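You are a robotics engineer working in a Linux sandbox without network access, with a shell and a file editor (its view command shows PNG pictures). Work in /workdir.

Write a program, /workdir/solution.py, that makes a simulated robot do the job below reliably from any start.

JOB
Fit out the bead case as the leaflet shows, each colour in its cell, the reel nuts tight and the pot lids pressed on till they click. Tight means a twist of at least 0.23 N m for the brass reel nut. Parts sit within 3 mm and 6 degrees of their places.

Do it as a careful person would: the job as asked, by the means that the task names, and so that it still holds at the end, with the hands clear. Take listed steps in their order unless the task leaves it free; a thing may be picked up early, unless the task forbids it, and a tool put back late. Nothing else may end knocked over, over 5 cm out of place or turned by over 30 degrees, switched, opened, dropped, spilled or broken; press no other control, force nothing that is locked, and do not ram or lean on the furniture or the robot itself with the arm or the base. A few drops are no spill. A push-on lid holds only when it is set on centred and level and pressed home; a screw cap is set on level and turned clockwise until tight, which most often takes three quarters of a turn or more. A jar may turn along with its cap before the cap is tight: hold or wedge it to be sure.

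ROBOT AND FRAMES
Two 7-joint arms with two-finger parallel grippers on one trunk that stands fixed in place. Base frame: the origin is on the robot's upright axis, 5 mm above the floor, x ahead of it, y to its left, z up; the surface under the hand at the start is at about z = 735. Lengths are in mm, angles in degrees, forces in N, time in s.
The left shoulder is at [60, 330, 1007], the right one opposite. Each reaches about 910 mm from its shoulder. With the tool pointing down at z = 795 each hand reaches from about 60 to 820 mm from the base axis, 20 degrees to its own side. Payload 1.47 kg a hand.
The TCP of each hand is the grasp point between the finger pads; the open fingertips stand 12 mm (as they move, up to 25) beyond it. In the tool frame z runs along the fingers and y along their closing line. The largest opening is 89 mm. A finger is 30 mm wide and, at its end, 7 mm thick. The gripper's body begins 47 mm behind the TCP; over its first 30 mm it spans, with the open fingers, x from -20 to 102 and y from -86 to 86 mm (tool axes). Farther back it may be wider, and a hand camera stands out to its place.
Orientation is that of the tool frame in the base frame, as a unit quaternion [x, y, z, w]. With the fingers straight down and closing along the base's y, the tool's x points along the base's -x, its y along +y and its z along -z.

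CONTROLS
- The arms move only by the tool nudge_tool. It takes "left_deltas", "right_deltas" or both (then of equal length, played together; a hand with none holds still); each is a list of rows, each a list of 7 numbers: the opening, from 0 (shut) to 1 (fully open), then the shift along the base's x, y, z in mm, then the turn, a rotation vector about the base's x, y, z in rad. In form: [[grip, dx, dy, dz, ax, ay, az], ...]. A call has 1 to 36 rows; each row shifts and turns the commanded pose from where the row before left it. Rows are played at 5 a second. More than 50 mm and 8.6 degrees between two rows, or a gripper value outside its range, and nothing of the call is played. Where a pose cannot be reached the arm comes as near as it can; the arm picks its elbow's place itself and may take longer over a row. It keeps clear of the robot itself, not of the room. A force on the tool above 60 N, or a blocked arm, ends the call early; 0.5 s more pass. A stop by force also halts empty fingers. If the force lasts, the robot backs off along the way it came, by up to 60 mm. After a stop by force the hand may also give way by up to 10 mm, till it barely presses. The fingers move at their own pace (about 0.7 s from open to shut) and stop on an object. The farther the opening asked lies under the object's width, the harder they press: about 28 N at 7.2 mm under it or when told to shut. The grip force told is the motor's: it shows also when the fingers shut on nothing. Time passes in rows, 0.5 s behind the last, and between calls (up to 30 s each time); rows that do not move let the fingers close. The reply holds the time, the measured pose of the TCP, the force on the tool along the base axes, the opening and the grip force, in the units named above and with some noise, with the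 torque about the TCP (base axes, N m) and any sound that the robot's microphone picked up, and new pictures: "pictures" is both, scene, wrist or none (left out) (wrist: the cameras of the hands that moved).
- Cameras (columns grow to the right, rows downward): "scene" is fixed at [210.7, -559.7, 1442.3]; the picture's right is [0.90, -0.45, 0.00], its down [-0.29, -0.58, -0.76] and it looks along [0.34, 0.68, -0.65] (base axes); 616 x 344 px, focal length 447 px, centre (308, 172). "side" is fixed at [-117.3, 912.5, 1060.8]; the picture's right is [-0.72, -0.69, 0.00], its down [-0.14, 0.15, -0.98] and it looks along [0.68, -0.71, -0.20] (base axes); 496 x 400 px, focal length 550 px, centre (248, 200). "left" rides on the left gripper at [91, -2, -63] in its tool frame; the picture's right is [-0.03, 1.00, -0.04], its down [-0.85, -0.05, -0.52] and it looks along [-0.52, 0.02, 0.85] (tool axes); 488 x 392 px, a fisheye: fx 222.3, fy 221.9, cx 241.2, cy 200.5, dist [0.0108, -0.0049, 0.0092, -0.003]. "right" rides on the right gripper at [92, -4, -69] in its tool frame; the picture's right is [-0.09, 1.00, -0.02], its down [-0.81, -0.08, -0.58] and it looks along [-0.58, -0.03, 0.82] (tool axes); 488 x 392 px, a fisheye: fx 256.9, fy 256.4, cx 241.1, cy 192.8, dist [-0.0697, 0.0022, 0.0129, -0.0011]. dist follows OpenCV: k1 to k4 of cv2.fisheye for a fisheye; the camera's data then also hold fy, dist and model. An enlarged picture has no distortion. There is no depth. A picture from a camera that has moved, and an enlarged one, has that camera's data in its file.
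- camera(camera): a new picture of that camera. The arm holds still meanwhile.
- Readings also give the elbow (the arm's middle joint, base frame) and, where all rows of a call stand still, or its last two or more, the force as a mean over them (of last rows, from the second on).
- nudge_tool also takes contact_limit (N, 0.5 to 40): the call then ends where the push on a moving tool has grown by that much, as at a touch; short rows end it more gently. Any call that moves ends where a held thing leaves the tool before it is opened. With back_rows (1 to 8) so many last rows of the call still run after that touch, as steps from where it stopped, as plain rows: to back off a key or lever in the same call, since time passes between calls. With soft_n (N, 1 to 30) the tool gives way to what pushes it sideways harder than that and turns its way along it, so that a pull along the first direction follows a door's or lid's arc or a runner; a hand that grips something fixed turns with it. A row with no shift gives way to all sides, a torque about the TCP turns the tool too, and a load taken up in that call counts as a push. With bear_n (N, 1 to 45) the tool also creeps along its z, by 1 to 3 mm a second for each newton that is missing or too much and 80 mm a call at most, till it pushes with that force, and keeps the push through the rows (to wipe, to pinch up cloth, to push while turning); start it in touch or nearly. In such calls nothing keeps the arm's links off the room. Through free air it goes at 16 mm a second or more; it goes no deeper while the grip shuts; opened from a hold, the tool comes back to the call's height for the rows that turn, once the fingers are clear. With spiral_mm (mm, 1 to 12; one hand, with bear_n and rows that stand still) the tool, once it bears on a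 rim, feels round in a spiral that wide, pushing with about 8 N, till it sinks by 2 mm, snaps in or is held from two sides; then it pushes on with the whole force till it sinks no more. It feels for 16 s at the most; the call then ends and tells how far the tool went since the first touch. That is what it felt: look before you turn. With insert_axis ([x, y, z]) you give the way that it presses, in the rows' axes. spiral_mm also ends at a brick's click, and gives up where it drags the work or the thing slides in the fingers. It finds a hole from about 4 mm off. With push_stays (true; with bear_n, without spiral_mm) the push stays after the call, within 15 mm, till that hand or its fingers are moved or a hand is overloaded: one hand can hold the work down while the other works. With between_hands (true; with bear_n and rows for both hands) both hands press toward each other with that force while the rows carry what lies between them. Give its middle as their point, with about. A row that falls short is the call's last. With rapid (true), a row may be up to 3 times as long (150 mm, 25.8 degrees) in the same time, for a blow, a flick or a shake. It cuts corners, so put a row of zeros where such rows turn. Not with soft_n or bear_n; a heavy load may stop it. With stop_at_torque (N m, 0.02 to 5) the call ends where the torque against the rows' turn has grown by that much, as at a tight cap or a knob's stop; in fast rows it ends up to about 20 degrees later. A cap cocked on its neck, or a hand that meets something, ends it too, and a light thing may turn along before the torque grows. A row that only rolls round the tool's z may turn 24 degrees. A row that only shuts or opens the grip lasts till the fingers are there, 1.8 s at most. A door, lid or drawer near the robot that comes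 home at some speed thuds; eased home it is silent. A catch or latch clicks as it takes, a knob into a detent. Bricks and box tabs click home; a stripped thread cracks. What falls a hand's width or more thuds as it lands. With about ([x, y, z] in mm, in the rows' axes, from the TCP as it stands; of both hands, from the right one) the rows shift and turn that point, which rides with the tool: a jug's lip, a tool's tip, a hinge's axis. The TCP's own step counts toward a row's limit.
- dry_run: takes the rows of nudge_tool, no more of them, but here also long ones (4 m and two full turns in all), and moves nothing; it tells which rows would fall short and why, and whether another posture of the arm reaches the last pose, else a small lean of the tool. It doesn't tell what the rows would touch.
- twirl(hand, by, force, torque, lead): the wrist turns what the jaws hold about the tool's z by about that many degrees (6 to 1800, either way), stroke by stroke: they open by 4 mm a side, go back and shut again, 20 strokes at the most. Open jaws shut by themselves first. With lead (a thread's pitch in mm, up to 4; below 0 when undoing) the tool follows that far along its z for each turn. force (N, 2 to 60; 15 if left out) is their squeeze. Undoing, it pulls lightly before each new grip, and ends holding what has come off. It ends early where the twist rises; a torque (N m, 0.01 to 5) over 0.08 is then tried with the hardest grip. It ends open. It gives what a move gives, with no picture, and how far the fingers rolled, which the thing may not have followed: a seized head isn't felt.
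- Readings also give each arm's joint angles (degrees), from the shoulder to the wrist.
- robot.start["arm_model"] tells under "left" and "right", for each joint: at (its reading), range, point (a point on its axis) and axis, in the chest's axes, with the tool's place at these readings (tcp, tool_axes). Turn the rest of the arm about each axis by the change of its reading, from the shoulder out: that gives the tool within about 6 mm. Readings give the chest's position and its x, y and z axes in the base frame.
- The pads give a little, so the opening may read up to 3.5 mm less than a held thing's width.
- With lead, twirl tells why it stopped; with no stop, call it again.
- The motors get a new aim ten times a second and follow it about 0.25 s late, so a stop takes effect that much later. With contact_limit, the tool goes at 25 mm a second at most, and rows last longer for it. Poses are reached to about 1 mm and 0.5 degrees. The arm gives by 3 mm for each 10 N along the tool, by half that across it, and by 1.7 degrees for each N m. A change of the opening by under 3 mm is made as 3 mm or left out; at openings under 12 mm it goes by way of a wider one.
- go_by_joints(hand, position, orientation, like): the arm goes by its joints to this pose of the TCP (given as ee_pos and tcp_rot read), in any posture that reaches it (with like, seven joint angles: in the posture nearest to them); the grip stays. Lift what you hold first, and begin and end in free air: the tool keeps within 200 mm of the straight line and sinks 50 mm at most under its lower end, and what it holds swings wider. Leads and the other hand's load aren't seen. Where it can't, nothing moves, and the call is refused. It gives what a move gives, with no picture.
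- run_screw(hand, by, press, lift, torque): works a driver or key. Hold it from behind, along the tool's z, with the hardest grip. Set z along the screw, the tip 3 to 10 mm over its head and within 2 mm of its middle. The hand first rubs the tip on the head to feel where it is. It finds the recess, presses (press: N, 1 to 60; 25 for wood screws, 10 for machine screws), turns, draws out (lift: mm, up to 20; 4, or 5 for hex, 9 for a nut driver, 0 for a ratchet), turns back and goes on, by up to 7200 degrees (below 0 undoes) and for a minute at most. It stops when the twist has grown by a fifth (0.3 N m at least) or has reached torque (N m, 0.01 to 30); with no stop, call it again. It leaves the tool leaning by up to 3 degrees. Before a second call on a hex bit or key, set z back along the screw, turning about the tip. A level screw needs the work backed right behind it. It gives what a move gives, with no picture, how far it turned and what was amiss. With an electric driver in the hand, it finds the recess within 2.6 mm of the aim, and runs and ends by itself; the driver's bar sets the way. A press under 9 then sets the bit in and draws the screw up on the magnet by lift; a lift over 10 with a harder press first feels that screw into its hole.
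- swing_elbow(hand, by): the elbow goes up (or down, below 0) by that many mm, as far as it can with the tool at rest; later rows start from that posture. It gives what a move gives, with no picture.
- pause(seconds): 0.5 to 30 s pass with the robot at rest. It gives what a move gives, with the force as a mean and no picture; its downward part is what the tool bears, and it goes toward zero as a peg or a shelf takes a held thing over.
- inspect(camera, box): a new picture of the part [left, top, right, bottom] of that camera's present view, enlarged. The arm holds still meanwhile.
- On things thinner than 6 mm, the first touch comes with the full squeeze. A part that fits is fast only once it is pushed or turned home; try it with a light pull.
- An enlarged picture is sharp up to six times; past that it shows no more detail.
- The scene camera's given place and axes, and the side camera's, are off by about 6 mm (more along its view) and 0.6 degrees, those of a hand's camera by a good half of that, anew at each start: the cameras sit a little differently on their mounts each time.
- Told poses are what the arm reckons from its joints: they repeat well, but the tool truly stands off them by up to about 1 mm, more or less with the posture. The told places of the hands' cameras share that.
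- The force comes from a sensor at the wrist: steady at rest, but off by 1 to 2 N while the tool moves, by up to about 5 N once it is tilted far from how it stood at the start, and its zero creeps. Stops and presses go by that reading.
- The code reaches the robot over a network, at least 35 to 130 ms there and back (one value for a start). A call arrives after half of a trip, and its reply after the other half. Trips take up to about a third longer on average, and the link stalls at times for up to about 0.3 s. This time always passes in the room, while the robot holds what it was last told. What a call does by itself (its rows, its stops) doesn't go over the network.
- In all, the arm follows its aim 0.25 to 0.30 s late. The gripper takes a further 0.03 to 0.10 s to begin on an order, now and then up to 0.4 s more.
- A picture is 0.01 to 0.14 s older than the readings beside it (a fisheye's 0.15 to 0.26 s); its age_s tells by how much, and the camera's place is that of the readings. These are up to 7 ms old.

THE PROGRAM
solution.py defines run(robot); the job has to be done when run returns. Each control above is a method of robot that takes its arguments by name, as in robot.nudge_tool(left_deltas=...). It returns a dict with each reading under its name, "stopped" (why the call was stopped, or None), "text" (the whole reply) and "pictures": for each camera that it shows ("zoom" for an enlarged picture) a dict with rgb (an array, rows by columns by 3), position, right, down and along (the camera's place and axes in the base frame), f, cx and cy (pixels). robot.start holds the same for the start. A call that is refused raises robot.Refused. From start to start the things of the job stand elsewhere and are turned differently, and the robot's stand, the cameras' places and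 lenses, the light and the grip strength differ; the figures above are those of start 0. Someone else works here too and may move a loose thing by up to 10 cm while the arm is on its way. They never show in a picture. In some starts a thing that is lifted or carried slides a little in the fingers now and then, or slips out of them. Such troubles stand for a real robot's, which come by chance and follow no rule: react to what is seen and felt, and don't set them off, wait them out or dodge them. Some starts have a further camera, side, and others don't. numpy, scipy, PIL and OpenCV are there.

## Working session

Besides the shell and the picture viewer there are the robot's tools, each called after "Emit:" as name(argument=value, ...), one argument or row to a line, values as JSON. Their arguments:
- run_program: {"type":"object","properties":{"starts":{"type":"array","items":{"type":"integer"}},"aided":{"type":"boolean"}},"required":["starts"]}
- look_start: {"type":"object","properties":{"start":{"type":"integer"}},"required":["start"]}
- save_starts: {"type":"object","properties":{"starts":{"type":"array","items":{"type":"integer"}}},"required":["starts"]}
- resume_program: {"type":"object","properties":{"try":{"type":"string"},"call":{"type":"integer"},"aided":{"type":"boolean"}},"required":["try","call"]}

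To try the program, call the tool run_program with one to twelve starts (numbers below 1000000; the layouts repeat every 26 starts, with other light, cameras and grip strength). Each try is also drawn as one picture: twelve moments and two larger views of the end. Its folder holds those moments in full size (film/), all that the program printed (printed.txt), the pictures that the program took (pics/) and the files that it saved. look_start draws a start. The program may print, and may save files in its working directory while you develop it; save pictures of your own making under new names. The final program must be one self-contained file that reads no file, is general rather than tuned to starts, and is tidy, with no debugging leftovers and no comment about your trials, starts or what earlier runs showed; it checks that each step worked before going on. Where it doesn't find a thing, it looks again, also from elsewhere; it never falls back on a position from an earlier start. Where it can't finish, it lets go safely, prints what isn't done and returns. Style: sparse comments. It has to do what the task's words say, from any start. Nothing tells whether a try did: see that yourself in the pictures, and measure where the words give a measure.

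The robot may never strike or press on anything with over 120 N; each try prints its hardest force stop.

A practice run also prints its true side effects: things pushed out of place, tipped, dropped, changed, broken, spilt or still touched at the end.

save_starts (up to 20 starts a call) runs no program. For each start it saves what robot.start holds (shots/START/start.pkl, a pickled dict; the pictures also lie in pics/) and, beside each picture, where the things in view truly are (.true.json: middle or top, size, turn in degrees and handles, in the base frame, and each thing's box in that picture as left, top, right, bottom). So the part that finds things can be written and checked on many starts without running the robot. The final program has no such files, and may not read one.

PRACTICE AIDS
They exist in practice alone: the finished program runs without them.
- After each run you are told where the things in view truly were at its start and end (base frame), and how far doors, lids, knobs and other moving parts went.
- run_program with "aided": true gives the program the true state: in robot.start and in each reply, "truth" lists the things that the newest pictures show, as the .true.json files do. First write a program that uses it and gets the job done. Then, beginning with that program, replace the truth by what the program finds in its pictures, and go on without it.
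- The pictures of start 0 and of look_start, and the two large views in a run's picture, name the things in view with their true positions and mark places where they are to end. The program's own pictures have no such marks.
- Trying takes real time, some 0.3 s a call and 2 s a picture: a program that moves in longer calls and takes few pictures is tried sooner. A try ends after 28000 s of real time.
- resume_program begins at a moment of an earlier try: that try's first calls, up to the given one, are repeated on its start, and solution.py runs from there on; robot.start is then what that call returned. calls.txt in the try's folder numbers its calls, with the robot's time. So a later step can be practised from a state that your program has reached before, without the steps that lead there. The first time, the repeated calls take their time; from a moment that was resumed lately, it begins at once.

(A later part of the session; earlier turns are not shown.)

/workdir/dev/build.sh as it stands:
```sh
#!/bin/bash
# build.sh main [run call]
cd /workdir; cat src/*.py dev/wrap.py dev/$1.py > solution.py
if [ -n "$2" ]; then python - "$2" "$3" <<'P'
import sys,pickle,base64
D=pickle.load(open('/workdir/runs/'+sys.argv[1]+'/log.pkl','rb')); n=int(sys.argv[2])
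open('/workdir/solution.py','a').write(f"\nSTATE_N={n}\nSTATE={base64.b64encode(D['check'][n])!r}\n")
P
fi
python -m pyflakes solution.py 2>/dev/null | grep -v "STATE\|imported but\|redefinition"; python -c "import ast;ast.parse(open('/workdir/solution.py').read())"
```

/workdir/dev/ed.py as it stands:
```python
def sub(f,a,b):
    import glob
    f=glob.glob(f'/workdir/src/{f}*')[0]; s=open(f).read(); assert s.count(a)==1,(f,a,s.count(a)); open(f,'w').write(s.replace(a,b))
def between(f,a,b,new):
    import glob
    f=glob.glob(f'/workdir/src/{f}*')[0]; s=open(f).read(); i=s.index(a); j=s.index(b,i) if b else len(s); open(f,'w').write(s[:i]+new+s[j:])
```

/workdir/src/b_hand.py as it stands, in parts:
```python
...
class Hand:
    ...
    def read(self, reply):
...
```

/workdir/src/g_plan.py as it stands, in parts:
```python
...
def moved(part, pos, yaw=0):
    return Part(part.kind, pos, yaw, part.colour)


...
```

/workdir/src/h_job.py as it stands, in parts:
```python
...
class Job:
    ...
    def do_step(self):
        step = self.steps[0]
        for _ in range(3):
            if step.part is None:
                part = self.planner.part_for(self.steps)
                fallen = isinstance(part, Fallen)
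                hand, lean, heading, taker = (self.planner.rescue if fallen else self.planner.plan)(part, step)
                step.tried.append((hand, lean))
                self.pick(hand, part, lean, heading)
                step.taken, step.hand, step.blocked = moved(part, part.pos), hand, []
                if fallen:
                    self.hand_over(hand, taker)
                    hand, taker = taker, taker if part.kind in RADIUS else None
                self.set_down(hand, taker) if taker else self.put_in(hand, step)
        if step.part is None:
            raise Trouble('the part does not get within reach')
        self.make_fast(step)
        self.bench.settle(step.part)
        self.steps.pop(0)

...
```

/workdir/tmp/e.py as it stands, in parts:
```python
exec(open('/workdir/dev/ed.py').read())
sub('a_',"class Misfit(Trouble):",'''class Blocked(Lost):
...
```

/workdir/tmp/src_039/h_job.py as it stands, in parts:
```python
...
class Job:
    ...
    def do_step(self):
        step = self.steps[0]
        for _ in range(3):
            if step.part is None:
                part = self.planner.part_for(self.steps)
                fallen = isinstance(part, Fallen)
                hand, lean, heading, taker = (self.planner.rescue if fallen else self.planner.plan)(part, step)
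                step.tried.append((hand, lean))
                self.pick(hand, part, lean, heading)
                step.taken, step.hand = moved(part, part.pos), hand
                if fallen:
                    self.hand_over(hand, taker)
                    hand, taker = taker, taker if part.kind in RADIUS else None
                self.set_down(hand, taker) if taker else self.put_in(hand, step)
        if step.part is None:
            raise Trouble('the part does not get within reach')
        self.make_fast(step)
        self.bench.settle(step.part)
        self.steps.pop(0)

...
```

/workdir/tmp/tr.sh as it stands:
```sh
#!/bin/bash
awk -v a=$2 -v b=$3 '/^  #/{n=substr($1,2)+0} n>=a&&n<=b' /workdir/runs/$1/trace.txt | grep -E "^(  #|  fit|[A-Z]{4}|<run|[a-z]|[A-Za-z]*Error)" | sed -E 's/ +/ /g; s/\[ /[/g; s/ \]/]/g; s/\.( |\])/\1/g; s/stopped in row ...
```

Emit:
run_program(
  starts=[15,19,20,24,25,38,48,49],
)

```text
start 15: the program ran to its end; ended at 1504 s after 1068 calls; force stops 0; side effects: none; picture: runs/041_start15/film.png
truly, at the start (base frame, mm): oak bead case middle [504.0, 6.0, 773.0], turned -84.0 degrees; long divider middle [710.0, 6.0, 760.0], turned -127.0 degrees; short divider middle [528.0, -225.0, 765.0], turned -152.0 degrees; short divider middle [548.0, -263.0, 765.0], turned -152.0 degrees; short divider middle [567.0, -301.0, 765.0], turned -152.0 degrees; orange bead pot middle [468.0, 261.0, 772.0], turned -19.0 degrees; purple bead pot middle [560.0, 285.0, 772.0], turned -97.0 degrees; yellow bead pot middle [734.0, 199.0, 772.0], turned -31.0 degrees; red bead pot middle [655.0, -340.0, 772.0], turned 124.0 degrees; green bead pot middle [477.0, 350.0, 772.0], turned -162.0 degrees; blue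 bead pot middle [519.0, 196.0, 772.0], turned -143.0 degrees; teal cord reel middle [374.0, -118.0, 762.0], turned -141.0 degrees; pink cord reel middle [557.0, 379.0, 762.0], turned 56.0 degrees; white pot lid middle [649.0, 363.0, 750.0], turned 7.0 degrees; white pot lid middle [649.0, 274.0, 750.0], turned 91.0 degrees; white pot lid middle [425.0, 432.0, 750.0], turned -117.0 degrees
truly, at the end (base frame, mm): oak bead case middle [504.0, 6.0, 773.0], turned -84.0 degrees; long divider middle [503.0, 5.0, 767.0], turned -84.0 degrees; short divider middle [497.0, 64.0, 767.0], turned -174.0 degrees; short divider middle [504.0, 6.0, 767.0], turned -174.0 degrees; short divider middle [510.0, -53.0, 767.0], turned -173.0 degrees; orange bead pot middle [522.0, 98.0, 779.0], turned -42.0 degrees; purple bead pot middle [529.0, 39.0, 779.0], turned -136.0 degrees; yellow bead pot middle [536.0, -20.0, 779.0], turned -25.0 degrees; red bead pot middle [463.0, 89.0, 779.0], turned 175.0 degrees; green bead pot middle [471.0, 31.0, 779.0], turned 159.0 degrees; blue bead pot middle [477.0, -26.0, 779.0], turned -166.0 degrees; teal cord reel middle [484.0, -86.0, 769.0], turned -88.0 degrees; pink cord reel middle [543.0, -79.0, 769.0], turned 46.0 degrees; white pot lid middle [522.0, 98.0, 805.0], turned -36.0 degrees; white pot lid middle [529.0, 39.0, 805.0], turned 83.0 degrees; white pot lid middle [463.0, 89.0, 805.0], turned -80.0 degrees
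Setback: the lid has slipped out of the fingers
The bead case is fitted out.
t 1503.9 calls 1068

start 19: the program ran to its end; ended at 1675 s after 1125 calls; force stops 0; side effects: none; picture: runs/041_start19/film.png
truly, at the start (base frame, mm): oak bead case middle [516.0, 203.0, 765.0], turned -78.0 degrees; long divider middle [630.0, 210.0, 757.0], turned -81.0 degrees; short divider middle [618.0, 66.0, 752.0], turned -175.0 degrees; short divider middle [612.0, -4.0, 757.0], turned 1.0 degrees; short divider middle [612.0, -48.0, 757.0], turned -180.0 degrees; red bead pot middle [782.0, -88.0, 765.0], turned 162.0 degrees; purple bead pot middle [366.0, 219.0, 765.0], turned -69.0 degrees; yellow bead pot middle [656.0, 365.0, 765.0], turned 45.0 degrees; orange bead pot middle [417.0, 424.0, 765.0], turned -82.0 degrees; green bead pot middle [584.0, 436.0, 765.0], turned -77.0 degrees; blue bead pot middle [596.0, 576.0, 765.0], turned -55.0 degrees; teal cord reel middle [396.0, -112.0, 754.0], turned 48.0 degrees; pink cord reel middle [647.0, 518.0, 754.0], turned 8.0 degrees; white pot lid middle [304.0, 513.0, 742.0], turned -135.0 degrees; white pot lid middle [326.0, 434.0, 742.0], turned -33.0 degrees; white pot lid middle [320.0, 344.0, 742.0], turned -56.0 degrees
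truly, at the end (base frame, mm): oak bead case middle [517.0, 200.0, 765.0], turned -78.0 degrees; long divider middle [517.0, 200.0, 759.0], turned -78.0 degrees; short divider middle [504.0, 260.0, 759.0], turned -168.0 degrees; short divider middle [517.0, 200.0, 759.0], turned 12.0 degrees; short divider middle [530.0, 140.0, 759.0], turned -168.0 degrees; red bead pot middle [527.0, 296.0, 772.0], turned -156.0 degrees; purple bead pot middle [540.0, 237.0, 772.0], turned -102.0 degrees; yellow bead pot middle [553.0, 177.0, 772.0], turned 42.0 degrees; orange bead pot middle [468.0, 282.0, 772.0], turned -130.0 degrees; green bead pot middle [481.0, 223.0, 772.0], turned -125.0 degrees; blue bead pot middle [494.0, 164.0, 772.0], turned -116.0 degrees; teal cord reel middle [507.0, 105.0, 761.0], turned 76.0 degrees; pink cord reel middle [566.0, 118.0, 761.0], turned -24.0 degrees; white pot lid middle [481.0, 223.0, 798.0], turned 162.0 degrees; white pot lid middle [527.0, 296.0, 798.0], turned -126.0 degrees; white pot lid middle [540.0, 237.0, 798.0], turned -89.0 degrees
Setback: the long divider has slipped out of the fingers
The bead case is fitted out.
t 1674.9 calls 1125

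start 20: the program ran to its end; ended at 1139 s after 638 calls; force stops 0; side effects: none; picture: runs/041_start20/film.png
truly, at the start (base frame, mm): oak bead case middle [527.0, -37.0, 776.0], turned -68.0 degrees; long divider middle [685.0, 12.0, 764.0], turned -89.0 degrees; short divider middle [677.0, -210.0, 769.0], turned -138.0 degrees; short divider middle [705.0, -240.0, 769.0], turned -138.0 degrees; short divider middle [732.0, -270.0, 769.0], turned -138.0 degrees; orange bead pot middle [550.0, 409.0, 776.0], turned 86.0 degrees; purple bead pot middle [607.0, -372.0, 776.0], turned -119.0 degrees; yellow bead pot middle [427.0, -186.0, 776.0], turned 19.0 degrees; red bead pot middle [450.0, 324.0, 776.0], turned -1.0 degrees; green bead pot middle [665.0, 405.0, 776.0], turned -45.0 degrees; blue bead pot middle [668.0, 182.0, 776.0], turned 4.0 degrees; teal cord reel middle [678.0, 283.0, 766.0], turned -113.0 degrees; pink cord reel middle [438.0, 238.0, 766.0], turned -168.0 degrees; white pot lid middle [414.0, -51.0, 755.0], turned -151.0 degrees; white pot lid middle [343.0, 148.0, 755.0], turned -44.0 degrees; white pot lid middle [491.0, 190.0, 755.0], turned 46.0 degrees
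truly, at the end (base frame, mm): oak bead case middle [527.0, -37.0, 776.0], turned -68.0 degrees; long divider middle [580.0, 209.0, 764.0], turned -80.0 degrees; short divider middle [677.0, -210.0, 769.0], turned -138.0 degrees; short divider middle [705.0, -240.0, 769.0], turned -138.0 degrees; short divider middle [732.0, -270.0, 769.0], turned -138.0 degrees; orange bead pot middle [550.0, 409.0, 776.0], turned 86.0 degrees; purple bead pot middle [607.0, -372.0, 776.0], turned -119.0 degrees; yellow bead pot middle [427.0, -186.0, 776.0], turned 19.0 degrees; red bead pot middle [450.0, 324.0, 776.0], turned -1.0 degrees; green bead pot middle [665.0, 405.0, 776.0], turned -45.0 degrees; blue bead pot middle [668.0, 182.0, 776.0], turned 4.0 degrees; teal cord reel middle [678.0, 283.0, 766.0], turned -113.0 degrees; pink cord reel middle [438.0, 238.0, 766.0], turned -168.0 degrees; white pot lid middle [414.0, -51.0, 755.0], turned -151.0 degrees; white pot lid middle [343.0, 148.0, 755.0], turned -44.0 degrees; white pot lid middle [491.0, 190.0, 755.0], turned 46.0 degrees
Setback: the fingers do not get at the long divider
Setback: the part does not get within reach
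Setback: the part does not get within reach
Setback: the long divider has slipped out of the fingers
Setback: the part does not get within reach
Setback: the part does not get within reach
Setback: the part does not get within reach
Setback: the part does not get within reach
Not done: long divider, short divider 1, short divider 2, short divider 3, reel in back cell 4, reel in front cell 4, nut in back cell 4, nut in front cell 4, pot in back cell 3, pot in back cell 2, pot in back cell 1, pot in front cell 3, pot in front cell 2, pot in front cell 1, lid in back cell 3, lid in back cell 2, lid in back cell 1, lid in front cell 3, lid in front cell 2, lid in front cell 1
t 1138.6 calls 638

start 24: the program ran to its end; ended at 1680 s after 1121 calls; force stops 0; side effects: none; picture: runs/041_start24/film.png
truly, at the start (base frame, mm): oak bead case middle [547.0, 38.0, 765.0], turned -104.0 degrees; long divider middle [666.0, 17.0, 757.0], turned -99.0 degrees; short divider middle [641.0, -175.0, 757.0], turned 169.0 degrees; short divider middle [633.0, -217.0, 757.0], turned 169.0 degrees; short divider middle [625.0, -260.0, 757.0], turned 169.0 degrees; blue bead pot middle [826.0, 140.0, 764.0], turned -39.0 degrees; orange bead pot middle [529.0, 212.0, 764.0], turned 76.0 degrees; yellow bead pot middle [646.0, 235.0, 764.0], turned -151.0 degrees; purple bead pot middle [753.0, 150.0, 764.0], turned -50.0 degrees; red bead pot middle [417.0, -126.0, 764.0], turned -38.0 degrees; green bead pot middle [725.0, 314.0, 764.0], turned 68.0 degrees; teal cord reel middle [852.0, 409.0, 754.0], turned 64.0 degrees; pink cord reel middle [349.0, -303.0, 754.0], turned -134.0 degrees; white pot lid middle [541.0, 354.0, 742.0], turned 154.0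 degrees; white pot lid middle [433.0, -292.0, 742.0], turned 80.0 degrees; white pot lid middle [406.0, -51.0, 742.0], turned -92.0 degrees
truly, at the end (base frame, mm): oak bead case middle [549.0, 37.0, 765.0], turned -103.0 degrees; long divider middle [549.0, 38.0, 759.0], turned -103.0 degrees; short divider middle [562.0, 96.0, 759.0], turned 167.0 degrees; short divider middle [548.0, 38.0, 759.0], turned 167.0 degrees; short divider middle [535.0, -21.0, 759.0], turned 167.0 degrees; blue bead pot middle [597.0, 118.0, 771.0], turned -68.0 degrees; orange bead pot middle [585.0, 60.0, 771.0], turned 78.0 degrees; yellow bead pot middle [570.0, 1.0, 771.0], turned 165.0 degrees; purple bead pot middle [540.0, 130.0, 771.0], turned -109.0 degrees; red bead pot middle [526.0, 73.0, 771.0], turned -51.0 degrees; green bead pot middle [511.0, 15.0, 771.0], turned 10.0 degrees; teal cord reel middle [499.0, -44.0, 761.0], turned 7.0 degrees; pink cord reel middle [557.0, -56.0, 761.0], turned -133.0 degrees; white pot lid middle [597.0, 118.0, 797.0], turned -176.0 degrees; white pot lid middle [526.0, 73.0, 797.0], turned 111.0 degrees; white pot lid middle [570.0, 1.0, 797.0], turned -30.0 degrees
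Setback: no pot for this place is to be seen
The bead case is fitted out.
t 1679.5 calls 1121

start 25: the program ran to its end; ended at 1617 s after 1153 calls; force stops 0; side effects: none; picture: runs/041_start25/film.png
truly, at the start (base frame, mm): oak bead case middle [554.0, 72.0, 765.0], turned -91.0 degrees; long divider middle [724.0, 49.0, 758.0], turned -90.0 degrees; short divider middle [715.0, -149.0, 758.0], turned 178.0 degrees; short divider middle [713.0, -193.0, 758.0], turned 178.0 degrees; short divider middle [711.0, -237.0, 758.0], turned 178.0 degrees; green bead pot middle [465.0, -145.0, 765.0], turned -47.0 degrees; red bead pot middle [801.0, 76.0, 765.0], turned -11.0 degrees; yellow bead pot middle [626.0, 436.0, 765.0], turned -113.0 degrees; orange bead pot middle [460.0, 304.0, 765.0], turned -160.0 degrees; blue bead pot middle [772.0, 418.0, 765.0], turned 18.0 degrees; purple bead pot middle [573.0, -178.0, 765.0], turned -105.0 degrees; teal cord reel middle [559.0, 249.0, 754.0], turned 36.0 degrees; pink cord reel middle [740.0, 251.0, 754.0], turned 109.0 degrees; white pot lid middle [436.0, 402.0, 742.0], turned 122.0 degrees; white pot lid middle [441.0, 195.0, 742.0], turned 56.0 degrees; white pot lid middle [636.0, 257.0, 742.0], turned -138.0 degrees
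truly, at the end (base frame, mm): oak bead case middle [554.0, 71.0, 765.0], turned -90.0 degrees; long divider middle [554.0, 71.0, 760.0], turned -90.0 degrees; short divider middle [554.0, 133.0, 760.0], turned 180.0 degrees; short divider middle [554.0, 71.0, 760.0], turned 180.0 degrees; short divider middle [553.0, 10.0, 760.0], turned 179.0 degrees; green bead pot middle [585.0, 162.0, 772.0], turned -62.0 degrees; red bead pot middle [584.0, 101.0, 772.0], turned 63.0 degrees; yellow bead pot middle [584.0, 41.0, 772.0], turned 157.0 degrees; orange bead pot middle [523.0, 164.0, 772.0], turned 155.0 degrees; blue bead pot middle [523.0, 102.0, 772.0], turned -28.0 degrees; purple bead pot middle [523.0, 40.0, 772.0], turned -76.0 degrees; teal cord reel middle [522.0, -21.0, 762.0], turned 80.0 degrees; pink cord reel middle [584.0, -21.0, 762.0], turned 123.0 degrees; white pot lid middle [585.0, 162.0, 798.0], turned -164.0 degrees; white pot lid middle [584.0, 41.0, 798.0], turned -65.0 degrees; white pot lid middle [584.0, 101.0, 798.0], turned -139.0 degrees
Setback: the pot is not where it was
The bead case is fitted out.
t 1616.5 calls 1153

start 38: the program ran to its end; ended at 1556 s after 1105 calls; force stops 0; side effects: none; picture: runs/041_start38/film.png
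truly, at the start (base frame, mm): oak bead case middle [518.0, -133.0, 777.0], turned -112.0 degrees; long divider middle [655.0, -154.0, 769.0], turned -102.0 degrees; short divider middle [605.0, -311.0, 769.0], turned 174.0 degrees; short divider middle [600.0, -356.0, 769.0], turned 174.0 degrees; short divider middle [595.0, -402.0, 769.0], turned 174.0 degrees; blue bead pot middle [708.0, 183.0, 777.0], turned -129.0 degrees; orange bead pot middle [523.0, -501.0, 777.0], turned 170.0 degrees; yellow bead pot middle [623.0, 59.0, 777.0], turned 5.0 degrees; purple bead pot middle [530.0, 249.0, 777.0], turned 37.0 degrees; red bead pot middle [344.0, -310.0, 777.0], turned 39.0 degrees; green bead pot middle [449.0, 79.0, 777.0], turned 11.0 degrees; teal cord reel middle [801.0, 131.0, 766.0], turned -72.0 degrees; pink cord reel middle [780.0, 50.0, 766.0], turned 172.0 degrees; white pot lid middle [441.0, 273.0, 753.0], turned -6.0 degrees; white pot lid middle [530.0, 163.0, 753.0], turned 4.0 degrees; white pot lid middle [377.0, -103.0, 753.0], turned 68.0 degrees
truly, at the end (base frame, mm): oak bead case middle [517.0, -134.0, 777.0], turned -112.0 degrees; long divider middle [517.0, -134.0, 771.0], turned -112.0 degrees; short divider middle [540.0, -76.0, 771.0], turned 158.0 degrees; short divider middle [517.0, -134.0, 771.0], turned 158.0 degrees; short divider middle [493.0, -192.0, 771.0], turned 158.0 degrees; blue bead pot middle [581.0, -58.0, 784.0], turned 164.0 degrees; orange bead pot middle [556.0, -116.0, 784.0], turned -122.0 degrees; yellow bead pot middle [533.0, -175.0, 784.0], turned -1.0 degrees; purple bead pot middle [523.0, -35.0, 784.0], turned -15.0 degrees; red bead pot middle [499.0, -93.0, 784.0], turned 61.0 degrees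; green bead pot middle [476.0, -150.0, 784.0], turned -27.0 degrees; teal cord reel middle [451.0, -208.0, 773.0], turned -151.0 degrees; pink cord reel middle [510.0, -233.0, 773.0], turned 119.0 degrees; white pot lid middle [499.0, -93.0, 811.0], turned 32.0 degrees; white pot lid middle [581.0, -58.0, 811.0], turned -18.0 degrees; white pot lid middle [533.0, -175.0, 811.0], turned 46.0 degrees
Setback: the reel is not where it was
The bead case is fitted out.
t 1556.1 calls 1105

start 48: the program ran to its end; ended at 1394 s after 1009 calls; force stops 0; side effects: none; picture: runs/041_start48/film.png
truly, at the start (base frame, mm): oak bead case middle [524.0, 70.0, 762.0], turned 89.0 degrees; long divider middle [655.0, 90.0, 754.0], turned -90.0 degrees; short divider middle [635.0, -90.0, 749.0], turned -175.0 degrees; short divider middle [647.0, -154.0, 754.0], turned -172.0 degrees; short divider middle [653.0, -196.0, 754.0], turned -172.0 degrees; orange bead pot middle [489.0, 314.0, 761.0], turned -36.0 degrees; purple bead pot middle [406.0, 493.0, 761.0], turned -165.0 degrees; yellow bead pot middle [661.0, 474.0, 761.0], turned -173.0 degrees; red bead pot middle [641.0, 376.0, 761.0], turned -156.0 degrees; blue bead pot middle [618.0, 265.0, 761.0], turned -173.0 degrees; green bead pot middle [742.0, 20.0, 761.0], turned -58.0 degrees; pink cord reel middle [435.0, -127.0, 751.0], turned -51.0 degrees; teal cord reel middle [517.0, -267.0, 751.0], turned 155.0 degrees; white pot lid middle [421.0, 306.0, 740.0], turned -14.0 degrees; white pot lid middle [595.0, 470.0, 740.0], turned 32.0 degrees; white pot lid middle [389.0, 128.0, 740.0], turned -132.0 degrees
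truly, at the end (base frame, mm): oak bead case middle [524.0, 71.0, 762.0], turned 89.0 degrees; long divider middle [524.0, 70.0, 756.0], turned -91.0 degrees; short divider middle [523.0, 12.0, 756.0], turned 179.0 degrees; short divider middle [524.0, 70.0, 756.0], turned 179.0 degrees; short divider middle [524.0, 129.0, 756.0], turned 179.0 degrees; orange bead pot middle [493.0, -17.0, 768.0], turned -81.0 degrees; purple bead pot middle [493.0, 43.0, 768.0], turned 120.0 degrees; yellow bead pot middle [495.0, 101.0, 768.0], turned 96.0 degrees; red bead pot middle [551.0, -17.0, 768.0], turned 159.0 degrees; blue bead pot middle [552.0, 42.0, 768.0], turned 142.0 degrees; green bead pot middle [553.0, 100.0, 768.0], turned -59.0 degrees; pink cord reel middle [553.0, 158.0, 758.0], turned -37.0 degrees; teal cord reel middle [495.0, 158.0, 758.0], turned -146.0 degrees; white pot lid middle [553.0, 100.0, 793.0], turned -59.0 degrees; white pot lid middle [551.0, -17.0, 793.0], turned -29.0 degrees; white pot lid middle [495.0, 101.0, 793.0], turned -147.0 degrees
The bead case is fitted out.
t 1393.5 calls 1009

start 49: the program ran to its end; ended at 1680 s after 1192 calls; force stops 0; side effects: none; picture: runs/041_start49/film.png
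truly, at the start (base frame, mm): oak bead case middle [633.0, -1.0, 762.0], turned -67.0 degrees; long divider middle [809.0, 61.0, 754.0], turned -73.0 degrees; short divider middle [748.0, -132.0, 754.0], turned -161.0 degrees; short divider middle [762.0, -173.0, 754.0], turned -161.0 degrees; short divider middle [775.0, -214.0, 754.0], turned -161.0 degrees; orange bead pot middle [537.0, 296.0, 761.0], turned -44.0 degrees; purple bead pot middle [597.0, 371.0, 761.0], turned 1.0 degrees; yellow bead pot middle [459.0, 319.0, 761.0], turned -96.0 degrees; red bead pot middle [788.0, -305.0, 761.0], turned -151.0 degrees; blue bead pot middle [660.0, 433.0, 761.0], turned -72.0 degrees; green bead pot middle [586.0, -315.0, 761.0], turned -99.0 degrees; pink cord reel middle [699.0, 347.0, 751.0], turned -134.0 degrees; teal cord reel middle [474.0, 53.0, 751.0], turned -175.0 degrees; white pot lid middle [444.0, 426.0, 739.0], turned -87.0 degrees; white pot lid middle [704.0, 224.0, 739.0], turned 99.0 degrees; white pot lid middle [762.0, 346.0, 739.0], turned -5.0 degrees
truly, at the end (base frame, mm): oak bead case middle [632.0, -2.0, 762.0], turned -67.0 degrees; long divider middle [632.0, -3.0, 756.0], turned -67.0 degrees; short divider middle [609.0, 53.0, 756.0], turned -157.0 degrees; short divider middle [632.0, -3.0, 756.0], turned -157.0 degrees; short divider middle [655.0, -58.0, 756.0], turned -157.0 degrees; orange bead pot middle [625.0, 92.0, 768.0], turned -78.0 degrees; purple bead pot middle [647.0, 36.0, 768.0], turned -52.0 degrees; yellow bead pot middle [671.0, -18.0, 768.0], turned -148.0 degrees; red bead pot middle [570.0, 69.0, 768.0], turned -83.0 degrees; blue bead pot middle [593.0, 14.0, 768.0], turned -109.0 degrees;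 green bead pot middle [616.0, -43.0, 768.0], turned -33.0 degrees; pink cord reel middle [640.0, -97.0, 758.0], turned 174.0 degrees; teal cord reel middle [694.0, -74.0, 758.0], turned -124.0 degrees; white pot lid middle [570.0, 69.0, 794.0], turned -124.0 degrees; white pot lid middle [647.0, 36.0, 794.0], turned 2.0 degrees; white pot lid middle [625.0, 92.0, 794.0], turned -145.0 degrees
Setback: the lid has slipped out of the fingers
The bead case is fitted out.
t 1680.0 calls 1192
```

```bash
cd /workdir && python - <<'E'
exec(open('/workdir/dev/ed.py').read())
sub('h_',"step.taken, step.hand = moved(part, part.pos), hand","step.taken, step.hand, step.blocked = moved(part, part.pos), hand, []")
E
dev/build.sh m1; tmp/tr.sh 041_start20 120 160 130 | grep -E "^(STEP|TROUBLE)|jaws<|feel<|pick<" | head -12; grep -h -B1 "^TROUBLE.*slipped" runs/041_start*/trace.txt | grep "#" | sed -E 's/ +/ /g; s/ q \[[^]]*\]//' | cut -c1-200
```

```text
STEP long divider 135
 #147 t299 L rest<jaws<grip [683.4 111 789.5] [-89 0] F [0.2 -0.2 0.2] T -0.01 o 4.2 g 25.2
 #148 t301 L pick<do_step [683.6 111.2 795.2] [-89 0] F [0.2 -0.2 -0.3] T -0.01 o 4.2
 #149 t302 L pick<do_step [683.2 111.2 825.6] [-89 0] F [-0.1 -0.3 -0.5] T -0.01 o 4.2
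 #152 t310 L feel<set_down [573.2 317.5 798.2] [-80 -0.1] F [0.4 -0.3 -0.3] T -0.01 o 4.2
 #153 t313 L feel<set_down [573.2 317 789.6] [-80 0] F [0.2 -0.2 -0.2] T 0.0 o 4.2 TOUCH11
 #154 t315 L feel<set_down [573.5 317 789.6] [-80 -0.1] F [0.2 -0.3 -0.2] T -0.01 o 4.2 TOUCH3
 #155 t316 L rest<jaws<withdraw [573.1 317.6 789.6] [-80 -0.1] F [0 -0.3 -0.2] T -0.01 o 12.9 g 0.0
 #808 t1202 L pick<do_step<do_step [649.9 362.7 805.6] [15.2 0.3] F [-1. 0.2 -0.6] T -0.01 o 37.8 stopped in row 4 (left hand): the held thing left the tool; the commanded pose is now the measured one
 #94 t212 L pick<do_step<do_step [626.4 236.9 819.2] [-80.6 0. ] F [ 0.4 0.1 -0.3] T 0.0 o 0.0 stopped in row 4 (left hand): the held thing left the tool; the commanded pose is now the measured one
 #325 t592 R pick<do_step<do_step [646.9 -7. 826.5] [100. 0.] F [ 0.2 -0.1 0. ] T -0.03 o 0.0 stopped in row 4 (right hand): the held thing left the tool; the commanded pose is now the measured one
 #904 t1345 L go<travel<line_up [632.7 106.3 860.3] [-21.3 0.2] F [ 0.2 -1.1 0.7] T -0.01 o 39.3 stopped in row 12 (left hand): the held thing left the tool; the commanded pose is now the measured one
```

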